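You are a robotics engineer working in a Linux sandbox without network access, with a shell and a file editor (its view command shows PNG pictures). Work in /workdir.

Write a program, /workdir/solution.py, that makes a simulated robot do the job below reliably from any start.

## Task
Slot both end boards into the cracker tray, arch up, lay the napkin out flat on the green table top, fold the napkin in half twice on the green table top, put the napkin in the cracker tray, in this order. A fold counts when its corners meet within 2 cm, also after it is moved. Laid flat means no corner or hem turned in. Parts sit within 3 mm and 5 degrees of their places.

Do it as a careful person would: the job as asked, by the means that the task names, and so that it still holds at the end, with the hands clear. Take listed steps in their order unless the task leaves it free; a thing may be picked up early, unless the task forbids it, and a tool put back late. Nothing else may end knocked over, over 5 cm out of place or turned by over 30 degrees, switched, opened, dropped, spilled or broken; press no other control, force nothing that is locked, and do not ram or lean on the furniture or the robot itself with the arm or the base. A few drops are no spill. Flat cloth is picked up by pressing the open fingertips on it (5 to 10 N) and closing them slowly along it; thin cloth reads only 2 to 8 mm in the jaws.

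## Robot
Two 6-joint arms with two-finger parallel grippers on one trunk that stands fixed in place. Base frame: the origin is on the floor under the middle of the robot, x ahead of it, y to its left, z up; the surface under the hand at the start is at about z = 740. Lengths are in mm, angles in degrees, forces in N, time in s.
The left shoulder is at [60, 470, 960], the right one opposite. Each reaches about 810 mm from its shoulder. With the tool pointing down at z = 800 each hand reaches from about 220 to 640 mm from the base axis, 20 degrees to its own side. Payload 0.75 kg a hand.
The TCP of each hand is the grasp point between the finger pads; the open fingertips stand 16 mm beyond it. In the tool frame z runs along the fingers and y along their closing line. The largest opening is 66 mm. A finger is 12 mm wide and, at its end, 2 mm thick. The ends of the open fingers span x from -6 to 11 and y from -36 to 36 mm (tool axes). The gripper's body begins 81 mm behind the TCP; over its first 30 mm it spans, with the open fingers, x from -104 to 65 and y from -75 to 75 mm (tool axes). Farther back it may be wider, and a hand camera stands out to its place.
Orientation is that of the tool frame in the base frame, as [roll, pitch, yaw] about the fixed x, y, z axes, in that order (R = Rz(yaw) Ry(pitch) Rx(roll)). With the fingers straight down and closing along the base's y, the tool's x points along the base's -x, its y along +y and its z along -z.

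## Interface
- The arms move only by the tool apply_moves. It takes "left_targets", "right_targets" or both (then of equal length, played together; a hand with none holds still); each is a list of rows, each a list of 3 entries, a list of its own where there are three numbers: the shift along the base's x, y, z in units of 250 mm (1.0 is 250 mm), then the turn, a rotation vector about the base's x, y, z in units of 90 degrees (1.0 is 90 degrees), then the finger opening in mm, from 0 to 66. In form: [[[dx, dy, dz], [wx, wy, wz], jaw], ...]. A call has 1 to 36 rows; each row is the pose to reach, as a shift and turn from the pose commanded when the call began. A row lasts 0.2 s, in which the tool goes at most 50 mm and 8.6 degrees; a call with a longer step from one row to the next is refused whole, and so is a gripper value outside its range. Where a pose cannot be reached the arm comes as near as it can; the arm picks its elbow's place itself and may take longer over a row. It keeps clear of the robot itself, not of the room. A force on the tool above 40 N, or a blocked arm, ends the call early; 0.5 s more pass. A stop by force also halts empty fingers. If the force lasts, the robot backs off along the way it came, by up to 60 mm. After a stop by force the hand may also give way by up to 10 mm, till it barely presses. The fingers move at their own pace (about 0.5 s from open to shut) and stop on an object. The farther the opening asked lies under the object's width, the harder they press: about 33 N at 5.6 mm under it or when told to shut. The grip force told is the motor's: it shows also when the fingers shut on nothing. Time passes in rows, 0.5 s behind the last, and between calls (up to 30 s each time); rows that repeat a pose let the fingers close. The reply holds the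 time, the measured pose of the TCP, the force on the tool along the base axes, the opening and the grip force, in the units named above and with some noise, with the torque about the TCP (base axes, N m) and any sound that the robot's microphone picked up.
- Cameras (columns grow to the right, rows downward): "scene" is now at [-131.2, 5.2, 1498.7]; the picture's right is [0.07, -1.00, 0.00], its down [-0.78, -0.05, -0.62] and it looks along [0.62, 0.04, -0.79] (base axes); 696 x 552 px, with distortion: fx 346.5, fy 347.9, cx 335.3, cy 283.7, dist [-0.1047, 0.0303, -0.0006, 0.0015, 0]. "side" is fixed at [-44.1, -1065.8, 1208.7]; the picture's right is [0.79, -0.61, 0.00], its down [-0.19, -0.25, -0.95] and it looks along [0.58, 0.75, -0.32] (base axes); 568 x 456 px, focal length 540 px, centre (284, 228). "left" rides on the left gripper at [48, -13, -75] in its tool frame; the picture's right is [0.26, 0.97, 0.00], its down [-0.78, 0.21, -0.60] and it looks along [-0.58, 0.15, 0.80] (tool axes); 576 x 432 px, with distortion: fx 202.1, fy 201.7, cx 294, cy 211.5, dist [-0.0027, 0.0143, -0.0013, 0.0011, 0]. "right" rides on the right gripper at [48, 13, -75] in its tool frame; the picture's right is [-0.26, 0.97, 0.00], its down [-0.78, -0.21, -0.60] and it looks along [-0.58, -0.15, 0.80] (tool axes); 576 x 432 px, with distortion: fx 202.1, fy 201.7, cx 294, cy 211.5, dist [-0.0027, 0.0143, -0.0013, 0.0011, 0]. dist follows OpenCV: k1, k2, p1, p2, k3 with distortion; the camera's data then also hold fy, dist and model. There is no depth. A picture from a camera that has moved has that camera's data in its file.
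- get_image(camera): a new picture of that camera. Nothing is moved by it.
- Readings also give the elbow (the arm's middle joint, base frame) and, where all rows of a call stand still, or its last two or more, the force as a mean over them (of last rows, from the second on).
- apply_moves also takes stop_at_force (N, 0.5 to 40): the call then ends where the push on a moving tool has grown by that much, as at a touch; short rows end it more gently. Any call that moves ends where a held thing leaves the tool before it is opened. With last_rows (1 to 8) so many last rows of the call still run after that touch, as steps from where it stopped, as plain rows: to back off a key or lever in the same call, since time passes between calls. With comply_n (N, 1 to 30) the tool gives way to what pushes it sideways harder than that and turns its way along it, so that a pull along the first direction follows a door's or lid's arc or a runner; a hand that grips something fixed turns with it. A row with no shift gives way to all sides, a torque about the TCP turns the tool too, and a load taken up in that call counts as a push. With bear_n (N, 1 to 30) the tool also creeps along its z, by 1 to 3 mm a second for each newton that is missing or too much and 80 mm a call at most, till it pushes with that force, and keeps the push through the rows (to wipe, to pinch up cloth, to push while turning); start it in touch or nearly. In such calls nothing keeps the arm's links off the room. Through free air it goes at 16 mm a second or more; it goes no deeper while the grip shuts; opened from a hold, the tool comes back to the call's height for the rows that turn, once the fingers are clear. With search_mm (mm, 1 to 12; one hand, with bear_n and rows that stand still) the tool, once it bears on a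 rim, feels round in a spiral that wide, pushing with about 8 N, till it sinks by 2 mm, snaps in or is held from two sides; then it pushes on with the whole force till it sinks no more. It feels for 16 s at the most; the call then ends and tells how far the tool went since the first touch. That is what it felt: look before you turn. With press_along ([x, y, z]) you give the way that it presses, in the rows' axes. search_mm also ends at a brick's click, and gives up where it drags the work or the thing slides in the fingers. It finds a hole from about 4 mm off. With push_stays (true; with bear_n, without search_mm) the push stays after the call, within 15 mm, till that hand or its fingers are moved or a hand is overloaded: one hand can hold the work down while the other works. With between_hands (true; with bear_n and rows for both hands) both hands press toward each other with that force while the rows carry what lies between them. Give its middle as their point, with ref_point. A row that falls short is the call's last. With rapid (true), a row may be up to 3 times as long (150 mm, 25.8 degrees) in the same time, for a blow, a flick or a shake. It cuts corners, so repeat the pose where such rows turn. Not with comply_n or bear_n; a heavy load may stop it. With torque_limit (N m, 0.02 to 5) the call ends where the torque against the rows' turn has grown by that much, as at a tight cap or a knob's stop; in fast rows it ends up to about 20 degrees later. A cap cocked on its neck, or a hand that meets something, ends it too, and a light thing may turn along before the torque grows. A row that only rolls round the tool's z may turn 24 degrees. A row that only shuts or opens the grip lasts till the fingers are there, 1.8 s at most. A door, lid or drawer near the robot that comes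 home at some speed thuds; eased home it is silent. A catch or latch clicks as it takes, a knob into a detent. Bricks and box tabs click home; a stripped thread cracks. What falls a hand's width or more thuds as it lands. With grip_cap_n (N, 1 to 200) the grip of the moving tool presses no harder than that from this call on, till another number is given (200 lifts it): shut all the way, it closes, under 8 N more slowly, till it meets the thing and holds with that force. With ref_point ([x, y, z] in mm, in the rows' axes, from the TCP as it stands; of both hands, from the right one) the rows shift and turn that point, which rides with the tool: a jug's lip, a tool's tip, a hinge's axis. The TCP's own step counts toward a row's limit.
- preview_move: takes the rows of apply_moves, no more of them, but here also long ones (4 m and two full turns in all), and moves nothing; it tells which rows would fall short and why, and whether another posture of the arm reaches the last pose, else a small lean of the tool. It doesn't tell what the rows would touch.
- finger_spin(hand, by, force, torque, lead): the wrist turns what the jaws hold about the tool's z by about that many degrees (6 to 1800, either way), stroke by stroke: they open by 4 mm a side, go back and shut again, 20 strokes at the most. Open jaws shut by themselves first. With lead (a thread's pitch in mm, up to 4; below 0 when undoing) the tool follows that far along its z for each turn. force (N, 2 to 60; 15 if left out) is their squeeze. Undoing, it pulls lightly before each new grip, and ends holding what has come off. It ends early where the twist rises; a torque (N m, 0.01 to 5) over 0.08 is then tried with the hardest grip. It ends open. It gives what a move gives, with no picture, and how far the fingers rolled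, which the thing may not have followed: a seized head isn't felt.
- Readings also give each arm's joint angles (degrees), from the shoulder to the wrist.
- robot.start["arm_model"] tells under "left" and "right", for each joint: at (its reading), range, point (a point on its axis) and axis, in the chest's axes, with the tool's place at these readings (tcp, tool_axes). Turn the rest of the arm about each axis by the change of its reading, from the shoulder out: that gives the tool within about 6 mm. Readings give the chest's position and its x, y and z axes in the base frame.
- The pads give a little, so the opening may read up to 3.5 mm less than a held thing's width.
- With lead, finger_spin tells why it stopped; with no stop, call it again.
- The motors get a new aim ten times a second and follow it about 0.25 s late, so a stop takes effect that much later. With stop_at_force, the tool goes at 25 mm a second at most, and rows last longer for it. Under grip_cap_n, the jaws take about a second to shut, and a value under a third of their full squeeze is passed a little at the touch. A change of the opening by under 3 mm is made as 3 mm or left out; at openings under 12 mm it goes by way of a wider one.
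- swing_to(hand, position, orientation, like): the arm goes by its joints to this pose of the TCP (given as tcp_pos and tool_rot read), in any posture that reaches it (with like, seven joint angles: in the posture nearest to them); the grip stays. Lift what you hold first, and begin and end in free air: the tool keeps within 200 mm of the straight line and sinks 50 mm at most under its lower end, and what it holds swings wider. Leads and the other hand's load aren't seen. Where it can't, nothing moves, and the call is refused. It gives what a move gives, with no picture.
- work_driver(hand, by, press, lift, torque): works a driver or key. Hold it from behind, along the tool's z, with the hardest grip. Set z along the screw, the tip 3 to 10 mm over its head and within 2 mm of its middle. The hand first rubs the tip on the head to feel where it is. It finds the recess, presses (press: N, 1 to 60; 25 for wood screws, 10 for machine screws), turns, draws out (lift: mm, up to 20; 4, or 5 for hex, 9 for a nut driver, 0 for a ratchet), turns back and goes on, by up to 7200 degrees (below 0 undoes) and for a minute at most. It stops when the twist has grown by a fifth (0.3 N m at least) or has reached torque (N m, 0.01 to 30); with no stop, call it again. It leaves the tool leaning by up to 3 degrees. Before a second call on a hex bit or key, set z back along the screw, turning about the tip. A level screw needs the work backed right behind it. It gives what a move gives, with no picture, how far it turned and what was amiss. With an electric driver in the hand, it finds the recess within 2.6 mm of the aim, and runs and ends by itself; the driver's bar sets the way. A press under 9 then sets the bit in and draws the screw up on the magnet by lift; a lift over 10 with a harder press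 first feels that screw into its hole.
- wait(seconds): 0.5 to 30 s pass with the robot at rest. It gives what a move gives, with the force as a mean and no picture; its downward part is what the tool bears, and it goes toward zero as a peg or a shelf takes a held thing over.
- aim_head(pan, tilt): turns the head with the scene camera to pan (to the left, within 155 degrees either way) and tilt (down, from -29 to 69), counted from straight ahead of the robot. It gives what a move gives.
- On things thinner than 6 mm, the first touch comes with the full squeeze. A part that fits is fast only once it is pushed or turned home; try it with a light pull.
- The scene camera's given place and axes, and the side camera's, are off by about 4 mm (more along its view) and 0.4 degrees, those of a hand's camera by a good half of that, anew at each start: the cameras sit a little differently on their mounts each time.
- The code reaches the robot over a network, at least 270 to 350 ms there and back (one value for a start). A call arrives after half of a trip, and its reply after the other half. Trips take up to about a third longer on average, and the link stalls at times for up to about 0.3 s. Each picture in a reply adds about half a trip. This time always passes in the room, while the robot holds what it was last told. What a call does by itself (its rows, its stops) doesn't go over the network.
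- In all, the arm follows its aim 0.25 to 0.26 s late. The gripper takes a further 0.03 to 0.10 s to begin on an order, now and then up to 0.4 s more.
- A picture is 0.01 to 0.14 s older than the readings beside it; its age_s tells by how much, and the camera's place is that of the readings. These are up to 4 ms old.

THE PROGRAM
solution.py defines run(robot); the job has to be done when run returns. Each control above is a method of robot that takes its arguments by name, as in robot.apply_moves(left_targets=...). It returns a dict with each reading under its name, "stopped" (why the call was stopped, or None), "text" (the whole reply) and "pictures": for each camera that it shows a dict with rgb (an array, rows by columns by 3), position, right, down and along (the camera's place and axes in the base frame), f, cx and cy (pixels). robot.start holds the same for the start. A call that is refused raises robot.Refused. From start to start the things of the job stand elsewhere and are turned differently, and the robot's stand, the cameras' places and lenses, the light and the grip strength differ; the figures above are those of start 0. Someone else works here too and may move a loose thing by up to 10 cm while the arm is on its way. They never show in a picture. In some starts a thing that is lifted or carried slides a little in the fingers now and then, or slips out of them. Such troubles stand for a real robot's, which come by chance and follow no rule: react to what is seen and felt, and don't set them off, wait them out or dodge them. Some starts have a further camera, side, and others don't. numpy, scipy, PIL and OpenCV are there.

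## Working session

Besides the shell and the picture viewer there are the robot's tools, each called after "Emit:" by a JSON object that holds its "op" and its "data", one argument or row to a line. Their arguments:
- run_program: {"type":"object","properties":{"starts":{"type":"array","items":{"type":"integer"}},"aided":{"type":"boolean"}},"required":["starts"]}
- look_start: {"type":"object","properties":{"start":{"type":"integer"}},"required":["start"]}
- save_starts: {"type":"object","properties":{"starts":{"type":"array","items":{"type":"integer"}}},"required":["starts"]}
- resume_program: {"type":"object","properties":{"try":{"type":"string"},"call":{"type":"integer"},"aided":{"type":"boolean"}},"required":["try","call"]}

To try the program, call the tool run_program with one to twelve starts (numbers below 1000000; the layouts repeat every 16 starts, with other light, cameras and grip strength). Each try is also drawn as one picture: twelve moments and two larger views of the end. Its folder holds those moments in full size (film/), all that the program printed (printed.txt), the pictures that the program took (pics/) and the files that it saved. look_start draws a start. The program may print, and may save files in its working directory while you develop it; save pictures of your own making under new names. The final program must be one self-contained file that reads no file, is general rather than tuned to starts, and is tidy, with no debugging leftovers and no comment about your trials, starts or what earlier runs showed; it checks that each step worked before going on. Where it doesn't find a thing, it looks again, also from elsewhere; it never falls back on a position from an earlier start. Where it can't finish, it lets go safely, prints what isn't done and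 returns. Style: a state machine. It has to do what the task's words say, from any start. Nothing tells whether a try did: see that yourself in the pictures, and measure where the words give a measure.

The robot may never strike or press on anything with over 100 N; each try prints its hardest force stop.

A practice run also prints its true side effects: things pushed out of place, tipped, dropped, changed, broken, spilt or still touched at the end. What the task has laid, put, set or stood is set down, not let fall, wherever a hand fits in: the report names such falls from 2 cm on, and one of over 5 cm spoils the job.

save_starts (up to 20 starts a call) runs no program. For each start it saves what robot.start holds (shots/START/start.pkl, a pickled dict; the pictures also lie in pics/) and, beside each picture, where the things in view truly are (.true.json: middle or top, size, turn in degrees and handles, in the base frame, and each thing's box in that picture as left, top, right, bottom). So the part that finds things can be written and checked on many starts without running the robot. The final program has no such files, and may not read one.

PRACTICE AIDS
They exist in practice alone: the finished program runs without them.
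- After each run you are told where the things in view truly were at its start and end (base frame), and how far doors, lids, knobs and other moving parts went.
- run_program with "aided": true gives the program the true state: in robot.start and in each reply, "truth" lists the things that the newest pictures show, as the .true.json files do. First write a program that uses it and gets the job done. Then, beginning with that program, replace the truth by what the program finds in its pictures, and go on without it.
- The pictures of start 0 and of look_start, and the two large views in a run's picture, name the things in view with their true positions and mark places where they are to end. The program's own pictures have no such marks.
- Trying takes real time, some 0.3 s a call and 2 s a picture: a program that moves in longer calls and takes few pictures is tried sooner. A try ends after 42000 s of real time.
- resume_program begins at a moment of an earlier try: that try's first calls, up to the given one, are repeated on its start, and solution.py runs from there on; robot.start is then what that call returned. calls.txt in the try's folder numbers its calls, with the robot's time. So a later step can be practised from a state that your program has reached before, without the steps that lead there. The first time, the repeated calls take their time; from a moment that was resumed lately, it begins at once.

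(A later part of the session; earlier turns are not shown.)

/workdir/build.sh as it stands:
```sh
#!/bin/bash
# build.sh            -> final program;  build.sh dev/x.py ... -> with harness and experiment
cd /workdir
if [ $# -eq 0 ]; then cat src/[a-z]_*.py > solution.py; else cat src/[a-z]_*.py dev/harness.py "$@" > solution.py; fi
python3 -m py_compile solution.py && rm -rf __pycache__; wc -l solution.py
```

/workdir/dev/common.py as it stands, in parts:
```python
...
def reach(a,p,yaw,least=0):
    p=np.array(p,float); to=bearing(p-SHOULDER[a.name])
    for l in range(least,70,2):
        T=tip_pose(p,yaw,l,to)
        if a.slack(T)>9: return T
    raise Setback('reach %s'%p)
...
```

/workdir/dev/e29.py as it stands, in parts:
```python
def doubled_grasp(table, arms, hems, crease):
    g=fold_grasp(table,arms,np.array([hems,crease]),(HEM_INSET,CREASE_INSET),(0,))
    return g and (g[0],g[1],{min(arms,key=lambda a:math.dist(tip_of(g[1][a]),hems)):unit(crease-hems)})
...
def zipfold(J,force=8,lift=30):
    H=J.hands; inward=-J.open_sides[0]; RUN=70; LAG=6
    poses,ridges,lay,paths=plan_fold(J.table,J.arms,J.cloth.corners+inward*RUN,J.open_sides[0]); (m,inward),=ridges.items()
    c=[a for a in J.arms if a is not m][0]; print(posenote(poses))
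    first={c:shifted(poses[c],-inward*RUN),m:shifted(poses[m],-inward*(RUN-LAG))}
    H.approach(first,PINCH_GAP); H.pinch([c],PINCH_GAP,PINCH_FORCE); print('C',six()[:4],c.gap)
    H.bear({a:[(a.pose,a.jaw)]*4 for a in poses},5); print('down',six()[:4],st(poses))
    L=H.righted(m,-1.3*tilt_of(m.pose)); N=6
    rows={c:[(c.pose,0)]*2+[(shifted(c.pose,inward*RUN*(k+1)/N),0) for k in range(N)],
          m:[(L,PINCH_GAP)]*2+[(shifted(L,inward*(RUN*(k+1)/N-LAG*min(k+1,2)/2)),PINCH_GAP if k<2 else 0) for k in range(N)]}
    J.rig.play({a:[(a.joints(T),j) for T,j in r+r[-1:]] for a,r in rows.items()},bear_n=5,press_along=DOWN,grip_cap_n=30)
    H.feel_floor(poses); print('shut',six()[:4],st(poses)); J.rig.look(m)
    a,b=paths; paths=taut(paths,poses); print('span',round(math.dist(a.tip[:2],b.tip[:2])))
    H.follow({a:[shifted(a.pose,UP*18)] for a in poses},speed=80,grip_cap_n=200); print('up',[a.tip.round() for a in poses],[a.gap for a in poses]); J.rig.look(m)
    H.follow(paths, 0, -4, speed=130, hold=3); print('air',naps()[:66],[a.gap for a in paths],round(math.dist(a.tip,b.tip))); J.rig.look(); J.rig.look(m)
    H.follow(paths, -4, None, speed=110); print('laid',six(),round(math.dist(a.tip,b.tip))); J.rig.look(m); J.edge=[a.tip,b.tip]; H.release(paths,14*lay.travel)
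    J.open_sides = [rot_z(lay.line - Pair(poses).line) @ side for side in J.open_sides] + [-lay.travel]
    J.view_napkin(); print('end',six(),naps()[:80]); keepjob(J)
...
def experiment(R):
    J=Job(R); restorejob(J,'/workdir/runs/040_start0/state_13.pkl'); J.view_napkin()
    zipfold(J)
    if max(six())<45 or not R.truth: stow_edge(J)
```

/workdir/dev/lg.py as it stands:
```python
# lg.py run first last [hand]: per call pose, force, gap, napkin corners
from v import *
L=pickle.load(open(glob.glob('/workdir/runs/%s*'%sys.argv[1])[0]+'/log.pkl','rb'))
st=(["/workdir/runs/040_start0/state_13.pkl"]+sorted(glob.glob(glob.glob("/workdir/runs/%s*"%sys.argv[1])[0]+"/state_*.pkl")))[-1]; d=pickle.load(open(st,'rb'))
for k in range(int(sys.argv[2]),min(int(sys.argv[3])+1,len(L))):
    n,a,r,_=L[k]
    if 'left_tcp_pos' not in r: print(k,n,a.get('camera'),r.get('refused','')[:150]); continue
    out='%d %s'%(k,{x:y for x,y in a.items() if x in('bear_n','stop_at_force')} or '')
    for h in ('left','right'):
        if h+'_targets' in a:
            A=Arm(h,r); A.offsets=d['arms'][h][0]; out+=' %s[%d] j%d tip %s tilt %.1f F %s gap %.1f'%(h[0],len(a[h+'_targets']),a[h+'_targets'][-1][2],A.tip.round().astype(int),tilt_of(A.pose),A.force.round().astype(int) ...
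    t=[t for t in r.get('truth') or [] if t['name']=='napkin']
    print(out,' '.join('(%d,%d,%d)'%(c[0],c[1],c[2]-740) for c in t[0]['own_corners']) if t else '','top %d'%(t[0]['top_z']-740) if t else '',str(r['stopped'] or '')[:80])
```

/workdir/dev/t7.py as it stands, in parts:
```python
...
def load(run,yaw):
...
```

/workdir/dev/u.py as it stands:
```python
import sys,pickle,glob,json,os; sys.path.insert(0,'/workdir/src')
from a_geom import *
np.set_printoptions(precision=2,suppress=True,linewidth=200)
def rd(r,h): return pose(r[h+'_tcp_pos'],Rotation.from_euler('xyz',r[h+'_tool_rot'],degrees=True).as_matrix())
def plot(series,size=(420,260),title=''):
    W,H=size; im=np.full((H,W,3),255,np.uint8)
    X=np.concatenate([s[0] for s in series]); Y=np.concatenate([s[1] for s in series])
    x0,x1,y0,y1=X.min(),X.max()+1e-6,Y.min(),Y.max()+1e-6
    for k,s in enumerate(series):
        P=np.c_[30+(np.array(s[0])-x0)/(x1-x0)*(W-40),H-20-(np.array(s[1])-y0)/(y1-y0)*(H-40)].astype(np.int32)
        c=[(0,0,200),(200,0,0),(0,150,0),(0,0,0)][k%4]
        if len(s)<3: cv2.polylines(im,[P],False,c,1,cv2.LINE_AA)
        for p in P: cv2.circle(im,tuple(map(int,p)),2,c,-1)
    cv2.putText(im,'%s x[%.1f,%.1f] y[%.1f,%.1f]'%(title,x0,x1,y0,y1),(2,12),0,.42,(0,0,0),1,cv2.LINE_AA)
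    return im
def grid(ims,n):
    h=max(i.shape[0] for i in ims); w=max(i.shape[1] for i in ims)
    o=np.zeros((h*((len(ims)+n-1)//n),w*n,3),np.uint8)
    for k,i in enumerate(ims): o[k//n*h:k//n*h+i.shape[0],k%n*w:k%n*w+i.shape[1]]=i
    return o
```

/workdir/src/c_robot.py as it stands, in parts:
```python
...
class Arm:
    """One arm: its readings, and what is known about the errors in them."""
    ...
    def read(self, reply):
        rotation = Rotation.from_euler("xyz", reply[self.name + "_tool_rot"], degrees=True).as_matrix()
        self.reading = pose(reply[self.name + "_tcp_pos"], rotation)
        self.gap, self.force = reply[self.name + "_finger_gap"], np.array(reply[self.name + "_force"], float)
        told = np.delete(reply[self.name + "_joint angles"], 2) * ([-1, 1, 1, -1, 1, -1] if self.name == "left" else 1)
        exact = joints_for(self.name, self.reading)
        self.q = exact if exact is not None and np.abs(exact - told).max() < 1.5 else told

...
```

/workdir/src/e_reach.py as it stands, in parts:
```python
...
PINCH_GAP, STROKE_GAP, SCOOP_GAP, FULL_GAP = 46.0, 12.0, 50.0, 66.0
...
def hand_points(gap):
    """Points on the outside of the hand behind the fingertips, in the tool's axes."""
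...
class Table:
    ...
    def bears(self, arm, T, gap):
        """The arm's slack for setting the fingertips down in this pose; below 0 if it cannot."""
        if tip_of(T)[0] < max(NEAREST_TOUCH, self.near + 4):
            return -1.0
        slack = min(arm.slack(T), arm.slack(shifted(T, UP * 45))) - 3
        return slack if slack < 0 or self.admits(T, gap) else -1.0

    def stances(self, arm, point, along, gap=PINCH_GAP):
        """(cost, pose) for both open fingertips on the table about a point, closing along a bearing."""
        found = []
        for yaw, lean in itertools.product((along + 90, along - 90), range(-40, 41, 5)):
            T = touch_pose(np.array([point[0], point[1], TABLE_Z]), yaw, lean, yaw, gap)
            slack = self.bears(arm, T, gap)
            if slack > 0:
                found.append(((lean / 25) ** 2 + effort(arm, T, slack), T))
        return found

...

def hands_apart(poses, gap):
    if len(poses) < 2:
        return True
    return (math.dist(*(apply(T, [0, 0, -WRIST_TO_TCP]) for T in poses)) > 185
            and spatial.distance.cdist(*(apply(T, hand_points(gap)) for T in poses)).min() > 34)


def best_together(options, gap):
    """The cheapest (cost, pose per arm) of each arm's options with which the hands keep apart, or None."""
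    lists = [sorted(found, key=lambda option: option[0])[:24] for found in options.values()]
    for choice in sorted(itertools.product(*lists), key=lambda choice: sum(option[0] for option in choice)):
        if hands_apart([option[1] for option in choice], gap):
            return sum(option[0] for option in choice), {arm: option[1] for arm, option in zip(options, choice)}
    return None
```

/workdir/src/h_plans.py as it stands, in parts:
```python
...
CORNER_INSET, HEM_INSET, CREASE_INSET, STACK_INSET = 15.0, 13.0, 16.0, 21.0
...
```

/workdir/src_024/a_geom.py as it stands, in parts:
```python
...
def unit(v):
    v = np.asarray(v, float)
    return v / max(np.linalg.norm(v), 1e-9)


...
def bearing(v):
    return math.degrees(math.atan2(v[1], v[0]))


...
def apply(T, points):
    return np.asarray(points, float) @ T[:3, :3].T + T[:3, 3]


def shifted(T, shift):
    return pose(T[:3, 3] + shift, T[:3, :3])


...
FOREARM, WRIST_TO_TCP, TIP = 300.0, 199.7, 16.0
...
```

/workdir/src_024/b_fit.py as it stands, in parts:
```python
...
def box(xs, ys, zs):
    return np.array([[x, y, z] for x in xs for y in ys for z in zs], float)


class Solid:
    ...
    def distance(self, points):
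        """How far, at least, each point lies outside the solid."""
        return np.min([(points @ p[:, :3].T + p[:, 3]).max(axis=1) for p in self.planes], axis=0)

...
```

```bash
cd /workdir; sed -n 1,100p src/h_plans.py; cat dev/lab.py | head -60; cat dev/dry.py | head -30
```

```text
# ---------------------------------------------------------------- plans for the napkin

CORNER_INSET, HEM_INSET, CREASE_INSET, STACK_INSET = 15.0, 13.0, 16.0, 21.0
UPPER_INSET, UPPER_SHIFT, LOWER_INSET = 18.0, 20.0, 6.0
WHOLE_HANG, HALF_HANG, STACK_HANG, WHOLE_SPAN = 290.0, 155.0, 180.0, 298.0
DRAW_GAP, HEM_DRAW, HEM_LEAD = 36.0, 40.0, 35.0


class Lay:
    """A way to lay down cloth that hangs from the hands: they come down while they draw it along the table."""

    def __init__(self, end, line, way, run):
        self.end, self.line, self.way, self.run = np.array([end[0], end[1], TABLE_Z]), line, way, run
        self.across, self.travel = heading(line), heading(line + 90 * way)

    def rectangle(self, width, length):
        """Points round the patch of table that reaches back from the hands' last place."""
        u, v = np.meshgrid(np.linspace(-length, 0, 13), np.linspace(-width / 2, width / 2, 13))
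        rim = (np.abs(v) == width / 2) | (u == 0) | (u == -length)
        return self.end + u[rim, None] * self.travel + v[rim, None] * self.across

    def descent(self, length, low):
        """Marks (way still to go, height) for the point between the hands, from hanging free to this low one."""
        first, second = np.array([[self.run, length + 12], [self.run - 45, length - 18]])
        return [first, second, (second + low) / 2, low]

    def fold_course(self):
        return self.places(self.descent(HALF_HANG, (max(self.run - 1.3 * HALF_HANG - 30, 12), 15)) + [(0, 6)])

    def hem_course(self, length=WHOLE_HANG, lead=HEM_LEAD, draw=HEM_DRAW):
        """For cloth held near its leading end: the hands set it down short of its place and then draw it on."""
        return self.places(self.descent(length, (lead + draw - 4, 20)) + [(lead + draw, 3), (lead, 3)])

    def places(self, marks):
        return [self.end - back * self.travel + UP * height for back, height in marks]


class Pair:
    """Two hands that hold cloth between them, and how each is turned to the line from right to left."""

    def __init__(self, poses, ease=2.0, flat=()):
        self.poses, self.ease, self.flat = poses, ease, flat
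        left, right = (tip_of(T) for _, T in sorted(poses.items(), key=lambda item: item[0].name))
        self.middle, self.line, self.span = (left + right) / 2, bearing(left - right), np.linalg.norm((left - right)[:2])

    def station(self, middle, line=None):
        swing = 0.0 if line is None else wrap(line - self.line)
        half = heading(self.line + swing) * (self.span - self.ease) / 2
        return {arm: (middle + (half if arm.name == "left" else -half) + UP * arm.floor, tool_yaw(T) + swing,
                      rot_z(swing) @ T[:3, 2] if arm in self.flat else DOWN) for arm, T in self.poses.items()}

    def outward(self, arm):
        return heading(self.line) * (1 if arm.name == "left" else -1)


def strain(lay, span, height, lead=0.0):
    """A cost that grows as the hands get toward the end of their reach in a lay."""
    cost = 0.0
    for middle, easy in ((lay.end - lead * lay.travel, 640), (lay.end - lay.run * lay.travel, 770 - 0.15 * height)):
        for name, sign in (("left", 0.5), ("right", -0.5)):
            cost += (max(math.dist((middle + sign * span * lay.across)[:2], SHOULDER[name][:2]) - easy, 0) / 35) ** 2
    return cost


def pinch_strain(name, point, ridge):
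    """A rough cost of an arm's reach for a pinch whose ridge runs in this direction."""
    x, y = (point - SHOULDER[name])[:2]
    along, across = abs(x * ridge[0] + y * ridge[1]), x * ridge[1] - y * ridge[0]
    return (max(math.hypot(max(along - 110, 0), across) - 550, 0) / 12) ** 2


def scoop_strain(name, point, inward):
    """A rough cost of an arm's reach for fingers that point inward under an edge."""
    wrist = point - 70 * inward
    return (max(math.dist(wrist[:2], SHOULDER[name][:2]) - 560, 0) / 12) ** 2 + (max(200 - wrist[0], 0) / 15) ** 2


def lays(table, width, length, lines, ways, runs, overhang):
    """(cost, lay) of the lays that leave cloth of this size on the free table; overhang is the mm that cost 1."""
    ends = np.stack(np.meshgrid(np.arange(230, 700, 10.0), np.arange(-130, 300, 12.0), [0.0]), axis=-1).reshape(-1, 1, 3)
    front = max(table.near, NEAREST_TOUCH - 12)
    for line, way in itertools.product(lines, ways):
        shape = Lay((0, 0), line, way, 0)
        near, over = table.crowding(ends + shape.rectangle(width, length), 12, front + 8)
        costs = near / 6 + over / overhang + table.crowding(ends + shape.rectangle(width, 1), 0, front + 20)[1]
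        swept = [table.crowding(ends + shape.rectangle(width, run), 4, PLATFORM_X + 22) for run in runs]
        swept = np.array([(near + over) / 10 + (max(runs) - run) / 35 for (near, over), run in zip(swept, runs)])
        costs = costs + swept.min(axis=0)
        for k in np.flatnonzero(costs < costs.min() + 6):
            yield costs[k], Lay(ends[k, 0], line, way, runs[swept[:, k].argmin()])


def best_lay(table, pair, ranked, course_of, outlook=lambda lay: 0.0, lift=True, twist=0.0):
    """The best (cost, lay, paths) of the first few (cost, lay) that are unlike each other; outlook adds a cost."""
    plans, tried = [], []
    for cost, lay in sorted(ranked, key=lambda item: item[0]):
        if len(tried) >= 30 or plans and (len(tried) >= 8 or min(plan[0] for plan in plans) < cost + 0.6):
            break
def ticket(name):
    k=0
    while True:
        try: os.mkdir('/tmp/tick_%s_%d'%(name,k)); return k
        except FileExistsError: k+=1
def truec(): return np.array(R.thing('napkin')[0]['own_corners'],float) if R.thing('napkin') else np.array([[460,271,741],[553,-64,741],[555,-66,746],[466,269,741.]])
def hems():
    C=truec(); return [round(math.dist(C[k][:2],C[(k+1)%4][:2])) for k in range(4)]
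def trial(J,arm,point,along,gap,force,closing,dip=0,lift=55,back=True):
    H=J.hands; T=min(J.table.stances(arm,point,along),key=lambda o:o[0])[1]
    h0=hems(); H.approach({arm:T},gap)
    H.bear({arm:[(arm.pose,gap)]*3},force)
    s=np.sign(T[:3,1]@heading(along))
    L=H.righted(arm,-1.3*tilt_of(arm.pose)-dip*s)
    rows=[(L,gap)]*3+[(L,g) for g in (np.linspace(gap,0,closing+1)[1:])]
    H.bear({arm:rows},force); g1=arm.gap; h1=hems(); H.feel_floor([arm])
    P=arm.pose
    J.rig.move({arm:[shifted(P,UP*lift)]},speed=80,hold=1); g2=arm.gap
    line='gap %d F %d rows %d dip %d: hems %s -> %s -> %s gap %.1f/%.1f'%(gap,force,closing,dip,h0,h1,hems(),g1,g2)
    note('TRIAL',line,naps()); print(line)
    if back:
        J.rig.move({arm:[shifted(P,UP*3)]},speed=80)
        H.bear({arm:[(arm.pose,0.0)]*2+[(arm.pose,gap)]},max(force,5)); H.rise([arm]); note('undone',naps())
def six(): return np.round([math.dist(truec()[a],truec()[b]) for a,b in ((0,1),(2,3),(0,3),(1,2),(0,2),(1,3))]).astype(int).tolist()
def take2(H,poses,gap,force,closing):
    H.approach(poses,gap)
    H.bear({arm:[(arm.pose,gap)]*3 for arm in poses},force)
    H.bear({arm:[(L,gap)]*3+[(L,g) for g in np.linspace(gap,0,closing+1)[1:]] for arm in poses for L in [H.righted(arm,-1.3*tilt_of(arm.pose))]},force)
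    H.feel_floor(poses); out='pinch %s %s'%(six()[:4],[a.gap for a in poses])
    H.follow({arm: [shifted(arm.pose, UP * 30 + (arm.tip - tip_of(T)) * [1, 1, 0])] for arm, T in poses.items()}, speed=80)
    return out
def take3(H,poses,force=4,gap=66,mid=22,rise=0):
    H.approach(poses,gap)
    H.bear({arm:[(arm.pose,gap)]*3 for arm in poses},force)
    H.bear({arm:[(L,gap)]*3+[(L,mid)] for arm in poses for L in [H.righted(arm,-1.3*tilt_of(arm.pose))]},force)
    H.feel_floor(poses); out='mid %s'%(six()[:4],)
    if rise:
        H.rig.move({a:shifted(a.pose,UP*rise) for a in poses},speed=50,hold=1); H.rig.grip(poses,0)
    else: H.bear({arm:[(arm.pose,0.0)] for arm in poses},force)
    out+=' shut %s %s'%(six()[:4],[a.gap for a in poses])
    for k in range(2):
        jam=[a for a in poses if a.gap>9]
        if not jam: break
        H.rig.move({a:shifted(a.pose,UP*3) for a in jam},jaw=18,speed=50,hold=1); H.rig.grip(jam,0)
        out+=' again %s %s'%(six()[:4],[a.gap for a in poses])
    H.follow({arm: [shifted(arm.pose, UP * 30 + (arm.tip - tip_of(T)) * [1, 1, 0])] for arm, T in poses.items()}, speed=80)
    return out
def hang_stow(J,inward):
    table,arm,tray=J.table,J.right,J.tray[0].frame.world; T=arm.pose; start=tip_of(T); plans=[]; L=205; high=TABLE_Z+LOW_THINGS+L+25
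    for diagonal in yaw_of(tray) + np.array([45, 135, 225, 315]):
        lay = Lay(tray[:3, 3] + heading(diagonal) * 100, diagonal - 90, 1, 235)
        course = [place + UP * TRAY_FLOOR for place in lay.places(lay.descent(L,(14,18))+[(0,8)])]
        over = np.array([course[0][0], course[0][1], high]); top = np.array([start[0], start[1], high]) + inward * 70
        swing = wrap(diagonal + 180 - bearing(inward))
        for swing in (swing, swing - 360 * np.sign(swing))[:1 + (abs(swing) > 120)]:
            marks = [(start + UP * 30, 0), (top, 0)] + [(top + part * (over - top), part) for part in (0.33, 0.67, 1)]
            paths = table.carry({arm: T}, [{arm: (place + UP * arm.floor, tool_yaw(T) + part * swing)} for place, part in marks + [(place, 1) for place in course]], 20)
            if paths: plans.append((abs(swing) / 120 + 8 * (1 + paths[arm][-1][2, 2]), lay, paths))
    _,lay,paths=min(plans,key=lambda p:p[0]); H=J.hands
    H.follow(paths,0,2,speed=110,hold=2); print('hang',six(),naps()[:62],arm.gap); J.rig.look()
# dry run of the built solution.py on a dummy robot: dry.py picture...
from dummy import *
os.makedirs('/tmp/dry',exist_ok=True); os.chdir('/tmp/dry')
st=pickle.load(open('/workdir/shots/9/start.pkl','rb'))
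for f in sys.argv[1:] or ['008_start9/pics/068']:
    G={}; exec(compile(open('/workdir/solution.py').read(),'solution.py','exec'),G)
    G['Job'].orient=lambda J:(J.survey(),'spread')[1]
    G['run'](Dummy(st,picture('/workdir/runs/'+f+'_scene.png')))
    t=open('dev.txt').read(); print(len(t.split('\n')),'lines;',[l[:150] for l in t.split('\n') if 'HOOK' in l or 'SETBACK' in l or 'Error' in l][:4])
```

```bash
cd /workdir; python3 - <<'E'
s=open('dev/e29.py').read()
a=s.index('def doubled_grasp'); b=s.index('ZIP=')
s=s[:a]+'''RUN=56; LAG=5
def doubled_grasp(table, arms, hems, crease):
    found, inward = [], unit(crease - hems)
    for at_hems, at_crease in (arms, arms[::-1]):
        spots={at_hems: hems+inward*HEM_INSET, at_crease: crease-inward*CREASE_INSET}
        g=best_together({arm:[(c,T) for c,T in table.stances(arm,spots[arm],bearing(inward)+90) if table.bears(arm,shifted(T,-inward*(RUN+12)),PINCH_GAP)>0] for arm in arms},PINCH_GAP)
        if g: found.append((g[0],g[1],{at_hems:inward}))
    return min(found,key=lambda g:g[0],default=None)
'''+s[b:]
s=s.replace("; RUN=70; LAG=6","")
open('dev/e30.py','w').write(s)
E
./build.sh dev/trace.py dev/lab.py dev/e30.py; cd dev; python3 dry.py 040_start0/pics/097; rm -rf /tmp/tick_*
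```

```text
2438 solution.py
l [544.  38.] yaw 179 lean 25 r [395.  40.] yaw 179 lean 40
C [348, 347, 6, 6] 2
down [348, 347, 6, 6] l tip [488.  39. 746.] F [0. 0. 0.] gap 2.0 fl 3.6 r tip [344.  40. 748.] F [0. 0. 0.] gap 46.0 fl 2.0
shut [348, 347, 6, 6] l tip [544.  38. 747.] F [0. 0. 0.] gap 2.0 fl 4.1 r tip [395.  40. 748.] F [0. 0. 0.] gap 2.0 fl 4.5
span 149
up [array([544.,  42., 756.]), array([397.,  39., 760.])] [2, 2]
air unseen [2, 2] 149
laid [348, 347, 6, 6, 350, 344] 149
end [348, 347, 6, 6, 350, 344] unseen
r [390. -38.] yaw 179 lean 25 askew end [ 408.8 -422.6] line 171 travel [-0.1 -1. ] run 172
grip 2 [348, 347, 6, 6, 350, 344]
hang [348, 347, 6, 6, 350, 344] unseen 2
tray [348, 347, 6, 6, 350, 344] unseen
calls 36 sim 67 real 6
15 lines; []
```

Emit:
{"op": "resume_program", "data": {
  "try": "040_start0",
  "call": 72,
  "aided": true
}}

```text
start 0: the program ran to its end; ended at 209 s after 2 calls; force stops 0; side effects: none; picture: runs/045_start0/film.png
truly, at the start (base frame, mm): cracker tray middle [418.0, -350.0, 761.0], turned -8.0 degrees; end board middle [612.0, -293.0, 775.0], turned -100.0 degrees; end board middle [655.0, -301.0, 775.0], turned -100.0 degrees; napkin middle [425.0, 376.0, 759.0], its own corners [[376.0, 390.0, 740.0], [350.0, 308.0, 741.0], [526.0, 376.0, 741.0], [437.0, 501.0, 741.0]], 28% lying open; green table top top [595.0, 40.0, 740.0], turned -90.0 degrees; cracker tray top [418.0, -350.0, 748.0], turned -8.0 degrees; pineapple pulp bundle middle [365.0, -740.0, 763.0], turned -90.0 degrees; small saucer middle [365.0, -740.0, 748.0], turned -90.0 degrees; juice glass middle [345.0, -855.0, 765.0], turned -90.0 degrees; wooden piston middle [400.0, -635.0, 763.0], turned -90.0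 degrees; perforated sleeve middle [535.0, -665.0, 775.0], turned -90.0 degrees; juice pan middle [519.0, -815.0, 753.0], turned -90.0 degrees; press frame middle [472.0, -1040.0, 858.0], turned -90.0 degrees
truly, at the end (base frame, mm): cracker tray middle [418.0, -350.0, 761.0], turned -8.0 degrees; end board middle [612.0, -293.0, 775.0], turned -100.0 degrees; end board middle [655.0, -301.0, 775.0], turned -100.0 degrees; napkin middle [403.0, 36.0, 741.0], its own corners [[326.0, 212.0, 742.0], [325.0, -136.0, 742.0], [327.0, -137.0, 741.0], [328.0, 210.0, 741.0]], 50% lying open; green table top top [595.0, 40.0, 740.0], turned -90.0 degrees; cracker tray top [418.0, -350.0, 748.0], turned -8.0 degrees; leaflet middle [762.0, 117.0, 873.0], turned -90.0 degrees; board rack middle [634.0, -297.0, 749.0], turned -100.0 degrees
l [544.  38.] yaw 179 lean 25 r [395.  40.] yaw 179 lean 40
^^^
  File "solution.py", line 651, in travel
    raise Setback(f"the {arm.name} arm did not arrive")
<run_path>.Setback: the left arm did not arrive

calls 2 sim 209 real 17
```

```bash
cd /workdir/dev; python3 - <<'E'
from v import *
L=pickle.load(open('/workdir/runs/045_start0/log.pkl','rb'))
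for k in (2,):
    print(k,L[k][2].get('text','')[:1100].replace('\n',' | '))
    r=L[k][2]
    d=pickle.load(open('/workdir/runs/040_start0/state_13.pkl','rb'))
    for h in ('left','right'):
        A=Arm(h,r); print(apply(A.reading,[0,0,-WRIST_TO_TCP]).round(), A.reading[:3,3].round(), len(L[k][1][h+'_targets']))
print(WRIST_TO_TCP)
E
python3 - <<'E'
import glob,pickle,re,sys
sys.path.insert(0,'/workdir/dev')
from v import *
for f in sorted(glob.glob('/workdir/runs/*/log.pkl')):
    try: L=pickle.load(open(f,'rb'))
    except Exception as e: continue
    for k,(n,a,r,_) in enumerate(L):
        t=r.get('text','') if isinstance(r,dict) else ''
        m=re.findall(r"(\w+) hand out of reach[^|\n]*?\(row \d+: ([^;]*); short by ([\d.]+)",t)
        if m and 'meet' in str(m):
            A,B=Arm('left',r),Arm('right',r)
            w=math.dist(apply(A.reading,[0,0,-WRIST_TO_TCP]),apply(B.reading,[0,0,-WRIST_TO_TCP]))
            print(f.split('/')[3],k,[(x[0],x[1][-18:],x[2]) for x in m],'wrists %d'%w,A.reading[:3,3].round(),B.reading[:3,3].round())
E
```

```text
2 time: 209.2 | left_tcp_pos: [482.8, 42.6, 860.8] | left_tool_rot: [178.0, 24.3, 174.3] | left_force: [-5.0, 7.5, 1.1] | left_ft_torque: [-0.01, 0.01, -0.02] | left_finger_gap: 45.6 | left_grasp_force: 0.1 | left_joint angles: [51.4, 45.9, 0.0, 60.2, -21.6, 59.7, 54.7] | left_elbow: [220.1, 269.1, 1125.9] | left hand out of reach, approached as far as the arm can: row 21 (row 21: the arm would meet the other arm; short by 4.0 mm and 0.0 degrees) | right_tcp_pos: [339.0, 36.5, 861.1] | right_tool_rot: [-178.9, 40.1, -179.9] | right_force: [-1.5, -7.6, 1.2] | right_ft_torque: [0.0, 0.04, 0.03] | right_finger_gap: 46.0 | right_grasp_force: 0.0 | right_joint angles: [73.6, 45.1, 0.0, 67.5, -44.1, 63.4, 93.0] | right_elbow: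 [131.8, -225.9, 1130.1] | left joints allow a turn about the tool's z of: [230.0, -120.0] | right joints allow a turn about the tool's z of: [80.0, 0.0] | chest position: [-0.1, -0.2, 960.1] | chest axes: [[1.0, 0.0, 0.0], [0.0, 1.0, 0.0], [0.0, 0.0, 1.0]] | head pan, tilt: [0.0, 52.1]
[ 400.   44. 1043.] [483.  43. 861.] 23
[ 210.   40. 1014.] [339.  36. 861.] 23
199.7Traceback (most recent call last):
  File "<stdin>", line 7, in <module>
ValueError: not enough values to unpack (expected 4, got 2)
```

```bash
cd /workdir/dev; python3 - <<'E'
import glob,pickle,re,sys
from v import *
n_ok=[]
for f in sorted(glob.glob('/workdir/runs/*/log.pkl')):
    try: L=pickle.load(open(f,'rb'))
    except Exception as e: continue
    for k,e in enumerate(L):
        if len(e)<4: continue
        n,a,r,_=e
        if not isinstance(r,dict) or 'left_tcp_pos' not in r: continue
        t=r.get('text','')
        m=re.findall(r"(\w+) hand out of reach[^|\n]*?\(row \d+: ([^;]*); short by ([\d.]+)",t)
        A,B=Arm('left',r),Arm('right',r)
        w=math.dist(apply(A.reading,[0,0,-WRIST_TO_TCP]),apply(B.reading,[0,0,-WRIST_TO_TCP]))
        meet=[x for x in m if 'other arm' in x[1]]
        if meet or w<260: n_ok.append((f.split('/')[3],k,bool(meet),A.reading,B.reading,A.gap,B.gap,A.q,B.q,w))
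        if meet: print(f.split('/')[3],k,[(x[0],x[2]) for x in meet],'wrists %d'%w,A.reading[:3,3].round(),B.reading[:3,3].round(),np.round(r['left_tool_rot']),np.round(r['right_tool_rot']))
pickle.dump(n_ok,open('/workdir/dev/close.pkl','wb')); print(len(n_ok))
E
grep -h "^l \[" /workdir/runs/0{39,41,42,43}*/printed.txt
```

```text
025_start8 49 [('left', '31.0')] wrists 152 [334. -22. 761.] [522. -16. 758.] [ 179.   17. -180.] [-176.   30. -159.]
026_start11 70 [('left', '16.0'), ('right', '28.0')] wrists 190 [281. -64. 881.] [ 553. -108.  882.] [-170.   14.  152.] [-141.    7. -113.]
026_start11 71 [('left', '36.0')] wrists 188 [282. -65. 885.] [ 556. -105.  903.] [-170.   14.  152.] [-141.    8. -113.]
026_start8 49 [('right', '9.0')] wrists 183 [537. -12. 760.] [297.  33. 755.] [178.  32. 159.] [-178.   12.  179.]
041_start0 20 [('right', '13.0')] wrists 199 [496.  25. 778.] [333.  44. 772.] [179.  16. 175.] [-179.   27.  179.]
045_start0 2 [('left', '4.0')] wrists 192 [483.  43. 861.] [339.  36. 861.] [178.  24. 174.] [-179.   40. -180.]
746
l [488.  38.] yaw 179 lean 15 r [340.  39.] yaw 179 lean 30
l [488.  38.] yaw 179 lean 15 r [340.  39.] yaw 179 lean 30
```

```bash
cd /workdir; python3 - <<'E'
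import sys,re
s=open('src/e_reach.py').read()
s=s.replace("range(-40, 41, 5)","range(-45, 46, 5)")
old=s[s.index("def hands_apart"):s.index("def best_together")]
new='''def hands_apart(poses, gap):
    if len(poses) < 2:
        return True
    wrists = [apply(T, box([0], [0], [-115, -145, -175, -WRIST_TO_TCP])) for T in poses]
    bodies = [apply(T, hand_points(gap)) for T in poses]
    return all(spatial.distance.cdist(a, b).min() > least for a, b, least in (
        (*wrists, 150), (*bodies, 34), (wrists[0], bodies[1], 64), (wrists[1], bodies[0], 64)))


'''
open('/tmp/new.txt','w').write(new)
open('src/e_reach.py','w').write(s)
E
./build.sh; cd dev; python3 - <<'E'
from v import *
from scipy.spatial.distance import cdist
D=pickle.load(open('close.pkl','rb')); out=[]
for name,k,meet,A,B,ga,gb,qa,qb,w in D:
    W=[apply(T, box([0],[0],[-115,-145,-175,-WRIST_TO_TCP])) for T in (A,B)]; Bo=[apply(A,hand_points(ga)),apply(B,hand_points(gb))]
    out.append((meet,name,k,round(w),round(cdist(*W).min()),round(cdist(*Bo).min()),round(min(cdist(W[0],Bo[1]).min(),cdist(W[1],Bo[0]).min()))))
for o in out:
    if o[0]: print(o)
for c in (3,4,5,6):
    print([o[1][:3]+':%d '%o[2]+str(o[3:]) for o in sorted([o for o in out if not o[0]],key=lambda o:o[c])[:60:6]])
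E
```

```text
2132 solution.py
(True, '025_start8', 49, 152, 138, 52, 34)
(True, '026_start11', 70, 191, 176, 72, 66)
(True, '026_start11', 71, 188, 179, 71, 71)
(True, '026_start8', 49, 183, 174, 62, 70)
(True, '041_start0', 20, 200, 181, 40, 74)
(True, '045_start0', 2, 192, 162, 50, 54)
['023:29 (154, 148, 16, 68)', '023:54 (163, 162, 12, 85)', '025:47 (163, 151, 50, 47)', '023:53 (175, 163, 13, 83)', '026:50 (178, 153, 26, 66)', '044:5 (180, 127, 24, 47)', '024:46 (182, 165, 19, 81)', '023:42 (184, 164, 12, 82)', '026:47 (185, 176, 61, 71)', '024:44 (188, 161, 9, 74)']
['044:6 (182, 123, 31, 41)', '044:3 (178, 134, 28, 57)', '025:48 (162, 149, 56, 44)', '026:50 (178, 153, 26, 66)', '025:82 (160, 156, 45, 52)', '026:48 (185, 160, 27, 70)', '023:42 (184, 164, 12, 82)', '026:101 (192, 166, 30, 58)', '026:105 (193, 167, 27, 60)', '024:75 (180, 169, 21, 85)']
['023:29 (161, 155, 3, 78)', '024:29 (165, 151, 9, 69)', '024:44 (206, 154, 13, 53)', '023:40 (239, 170, 16, 83)', '023:29 (226, 196, 18, 106)', '023:29 (222, 182, 20, 90)', '013:10 (235, 203, 21, 94)', '024:29 (206, 185, 22, 94)', '026:78 (194, 170, 23, 96)', '023:29 (239, 192, 25, 86)']
['044:6 (182, 123, 31, 41)', '044:5 (180, 127, 24, 47)', '025:79 (162, 159, 43, 53)', '025:78 (168, 165, 47, 59)', '029:7 (198, 168, 33, 60)', '030:6 (199, 169, 37, 62)', '041:14 (192, 172, 47, 64)', '030:2 (202, 173, 41, 65)', '039:2 (202, 173, 41, 65)', '029:5 (204, 174, 38, 66)']
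```

```bash
cd /workdir; python3 - <<'E'
s=open('src/e_reach.py').read()
old=s[s.index("def hands_apart"):s.index("def best_together")]
new='''def hands_apart(poses, gap):
    if len(poses) < 2:
        return True
    wrists = [apply(T, box([0], [0], [-115, -145, -175, -WRIST_TO_TCP])) for T in poses]
    bodies = [apply(T, hand_points(gap)) for T in poses]
    return math.dist(wrists[0][-1], wrists[1][-1]) > 185 and all(spatial.distance.cdist(a, b).min() > least for a, b, least in (
        (*bodies, 34), (wrists[0], bodies[1], 63), (wrists[1], bodies[0], 63)))


'''
open('src/e_reach.py','w').write(s.replace(old,new))
s=open('dev/e30.py').read()
s=s.replace("RUN=56; LAG=5","RUN=52; LAG=4")
open('dev/e30.py','w').write(s)
E
./build.sh dev/trace.py dev/lab.py dev/e30.py; cd dev; python3 dry.py 040_start0/pics/097; rm -rf /tmp/tick_*
```

```text
2440 solution.py
l [540.  38.] yaw 179 lean 25 r [391.  40.] yaw 179 lean 45
C [348, 347, 6, 6] 2
down [348, 347, 6, 6] l tip [488.  39. 746.] F [0. 0. 0.] gap 2.0 fl 3.6 r tip [343.  40. 749.] F [0. 0. 0.] gap 46.0 fl 2.0
shut [348, 347, 6, 6] l tip [540.  38. 747.] F [0. 0. 0.] gap 2.0 fl 4.0 r tip [391.  40. 749.] F [0. 0. 0.] gap 2.0 fl 4.5
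span 149
up [array([540.,  42., 756.]), array([393.,  39., 760.])] [2, 2]
air unseen [2, 2] 150
laid [348, 347, 6, 6, 350, 344] 149
end [348, 347, 6, 6, 350, 344] unseen
r [390. -38.] yaw 179 lean 25 askew end [ 408.8 -422.6] line 171 travel [-0.1 -1. ] run 172
grip 2 [348, 347, 6, 6, 350, 344]
hang [348, 347, 6, 6, 350, 344] unseen 2
tray [348, 347, 6, 6, 350, 344] unseen
calls 36 sim 66 real 6
15 lines; []
```

Emit:
{"op": "resume_program", "data": {
  "try": "040_start0",
  "call": 72,
  "aided": true
}}

```text
start 0: the program ran to its end; ended at 252 s after 21 calls; force stops 0; side effects: none; picture: runs/046_start0/film.png
truly, at the start (base frame, mm): cracker tray middle [418.0, -350.0, 761.0], turned -8.0 degrees; end board middle [612.0, -293.0, 775.0], turned -100.0 degrees; end board middle [655.0, -301.0, 775.0], turned -100.0 degrees; napkin middle [425.0, 376.0, 759.0], its own corners [[376.0, 390.0, 740.0], [350.0, 308.0, 741.0], [526.0, 376.0, 741.0], [437.0, 501.0, 741.0]], 28% lying open; green table top top [595.0, 40.0, 740.0], turned -90.0 degrees; cracker tray top [418.0, -350.0, 748.0], turned -8.0 degrees; pineapple pulp bundle middle [365.0, -740.0, 763.0], turned -90.0 degrees; small saucer middle [365.0, -740.0, 748.0], turned -90.0 degrees; juice glass middle [345.0, -855.0, 765.0], turned -90.0 degrees; wooden piston middle [400.0, -635.0, 763.0], turned -90.0 degrees; perforated sleeve middle [535.0, -665.0, 775.0], turned -90.0 degrees; juice pan middle [519.0, -815.0, 753.0], turned -90.0 degrees; press frame middle [472.0, -1040.0, 858.0], turned -90.0 degrees
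truly, at the end (base frame, mm): cracker tray middle [418.0, -350.0, 761.0], turned -8.0 degrees; end board middle [612.0, -293.0, 775.0], turned -100.0 degrees; end board middle [655.0, -301.0, 775.0], turned -100.0 degrees; napkin middle [411.0, 39.0, 747.0], its own corners [[311.0, 126.0, 742.0], [324.0, 115.0, 741.0], [466.0, 90.0, 741.0], [445.0, 163.0, 742.0]], 30% lying open; green table top top [595.0, 40.0, 740.0], turned -90.0 degrees; cracker tray top [418.0, -350.0, 748.0], turned -8.0 degrees; wooden piston middle [400.0, -635.0, 763.0], turned -90.0 degrees; pineapple pulp bundle middle [365.0, -740.0, 763.0], turned -90.0 degrees; small saucer middle [365.0, -740.0, 748.0], turned -90.0 degrees; perforated sleeve middle [535.0, -665.0, 775.0], turned -90.0 degrees
l [540.  38.] yaw 179 lean 25 r [391.  40.] yaw 179 lean 45
C [343, 343, 1, 1] 5.1
down [343, 343, 1, 1] l tip [494.  30. 745.] F [-1.  1.  8.] gap 5.1 fl 2.0 r tip [344.  44. 747.] F [-2. -6.  8.] gap 46.2 fl 2.0
shut [307, 322, 7, 10] l tip [538.  27. 744.] F [-8.  7.  7.] gap 1.7 fl 1.6 r tip [392.  46. 747.] F [-4. -7.  8.] gap 1.7 fl 3.1
span 147
up [array([539.,  35., 745.]), array([392.,  46., 747.])] [1.7, 1.7]
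air (311,213,13) (324,186,1) (438,150,1) (424,227,1) top 183 open 0.13 [1.7, 1.9] 141
laid [18, 75, 138, 143, 156, 132] 150
end [17, 76, 139, 144, 159, 130] (311,126,2) (324,115,1) (466,90,1) (445,163,2) top 30 open 0.30 d [ 17  76 130 1
calls 21 sim 251 real 388
```

```bash
cd /workdir/dev; python3 lg.py 046_start0 4 14; ls ../runs/046_start0/pics | grep png; cat hc.py
```

```text
4  l[2] j46 tip [489  38 748] tilt -0.4 F [ 2 -1  1] gap 45.6 r[2] j46 tip [342  43 749] tilt 0.3 F [ 0 -1  3] gap 46.0 (326,212,2) (325,-136,2) (327,-137,1) (328,210,1) top 10 
5 {'bear_n': 12.0} l[3] j46 tip [491  35 745] tilt -0.7 F [-3  3 10] gap 45.8 (326,211,2) (325,-136,2) (327,-137,1) (328,210,1) top 11 
6 {'bear_n': 12.0} l[4] j0 tip [493  33 745] tilt -0.1 F [-6  6 10] gap 45.8 (328,209,2) (325,-136,2) (327,-137,1) (329,208,1) top 12 
7 {'bear_n': 12.0} l[1] j0 tip [494  29 745] tilt -0.5 F [-1  1 10] gap 5.1 (353,207,1) (330,-135,2) (331,-135,1) (352,207,1) top 19 
8 {'bear_n': 5} l[4] j0 tip [494  30 745] tilt -0.5 F [-1  1  8] gap 5.1 r[4] j46 tip [344  44 747] tilt 0.1 F [-2 -6  8] gap 46.2 (353,207,1) (330,-135,2) (331,-135,1) (352,207,1) top 19 
9 {'bear_n': 5} l[9] j0 tip [538  27 744] tilt -0.5 F [-8  7  7] gap 1.7 r[9] j0 tip [392  46 747] tilt 0.5 F [-4 -7  8] gap 1.7 (387,198,1) (353,-107,4) (357,-116,1) (390,204,1) top 22 
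10 get_image right 
11  l[2] j0 tip [539  35 745] tilt 0.2 F [ 6 -8 -2] gap 1.7 r[2] j0 tip [392  46 747] tilt 0.5 F [1 6 1] gap 1.7 (383,199,1) (360,-107,4) (365,-116,1) (387,207,1) top 23 
12 get_image right 
13  l[22] j0 tip [466 216 904] tilt 0.2 F [ 7 -4 -1] gap 1.7 r[22] j0 tip [325 208 898] tilt 43.0 F [ 0 -2  2] gap 1.9 (311,213,13) (324,186,1) (438,150,1) (424,227,1) top 183 
14 get_image scene 
098_scene.png
099_scene.png
110_right.png
112_right.png
114_scene.png
115_right.png
117_right.png
122_scene.png
# hand-camera crops of a run: hc.py run_dir hand [n per row]
import cv2,numpy as np,glob,sys
fs=sorted(glob.glob('/workdir/runs/%s/pics/*_%s.png'%(sys.argv[1],sys.argv[2])))[1:]
n=int(sys.argv[3]) if len(sys.argv)>3 else 4
ims=[cv2.resize(cv2.imread(f)[60:290,150:440],None,fx=1.45,fy=1.45,interpolation=cv2.INTER_CUBIC) for f in fs]
ims+=[ims[0]*0]*(-len(ims)%n)
cv2.imwrite('/workdir/v/a.png',np.vstack([np.hstack(ims[k:k+n]) for k in range(0,len(ims),n)])); print(len(fs))
```

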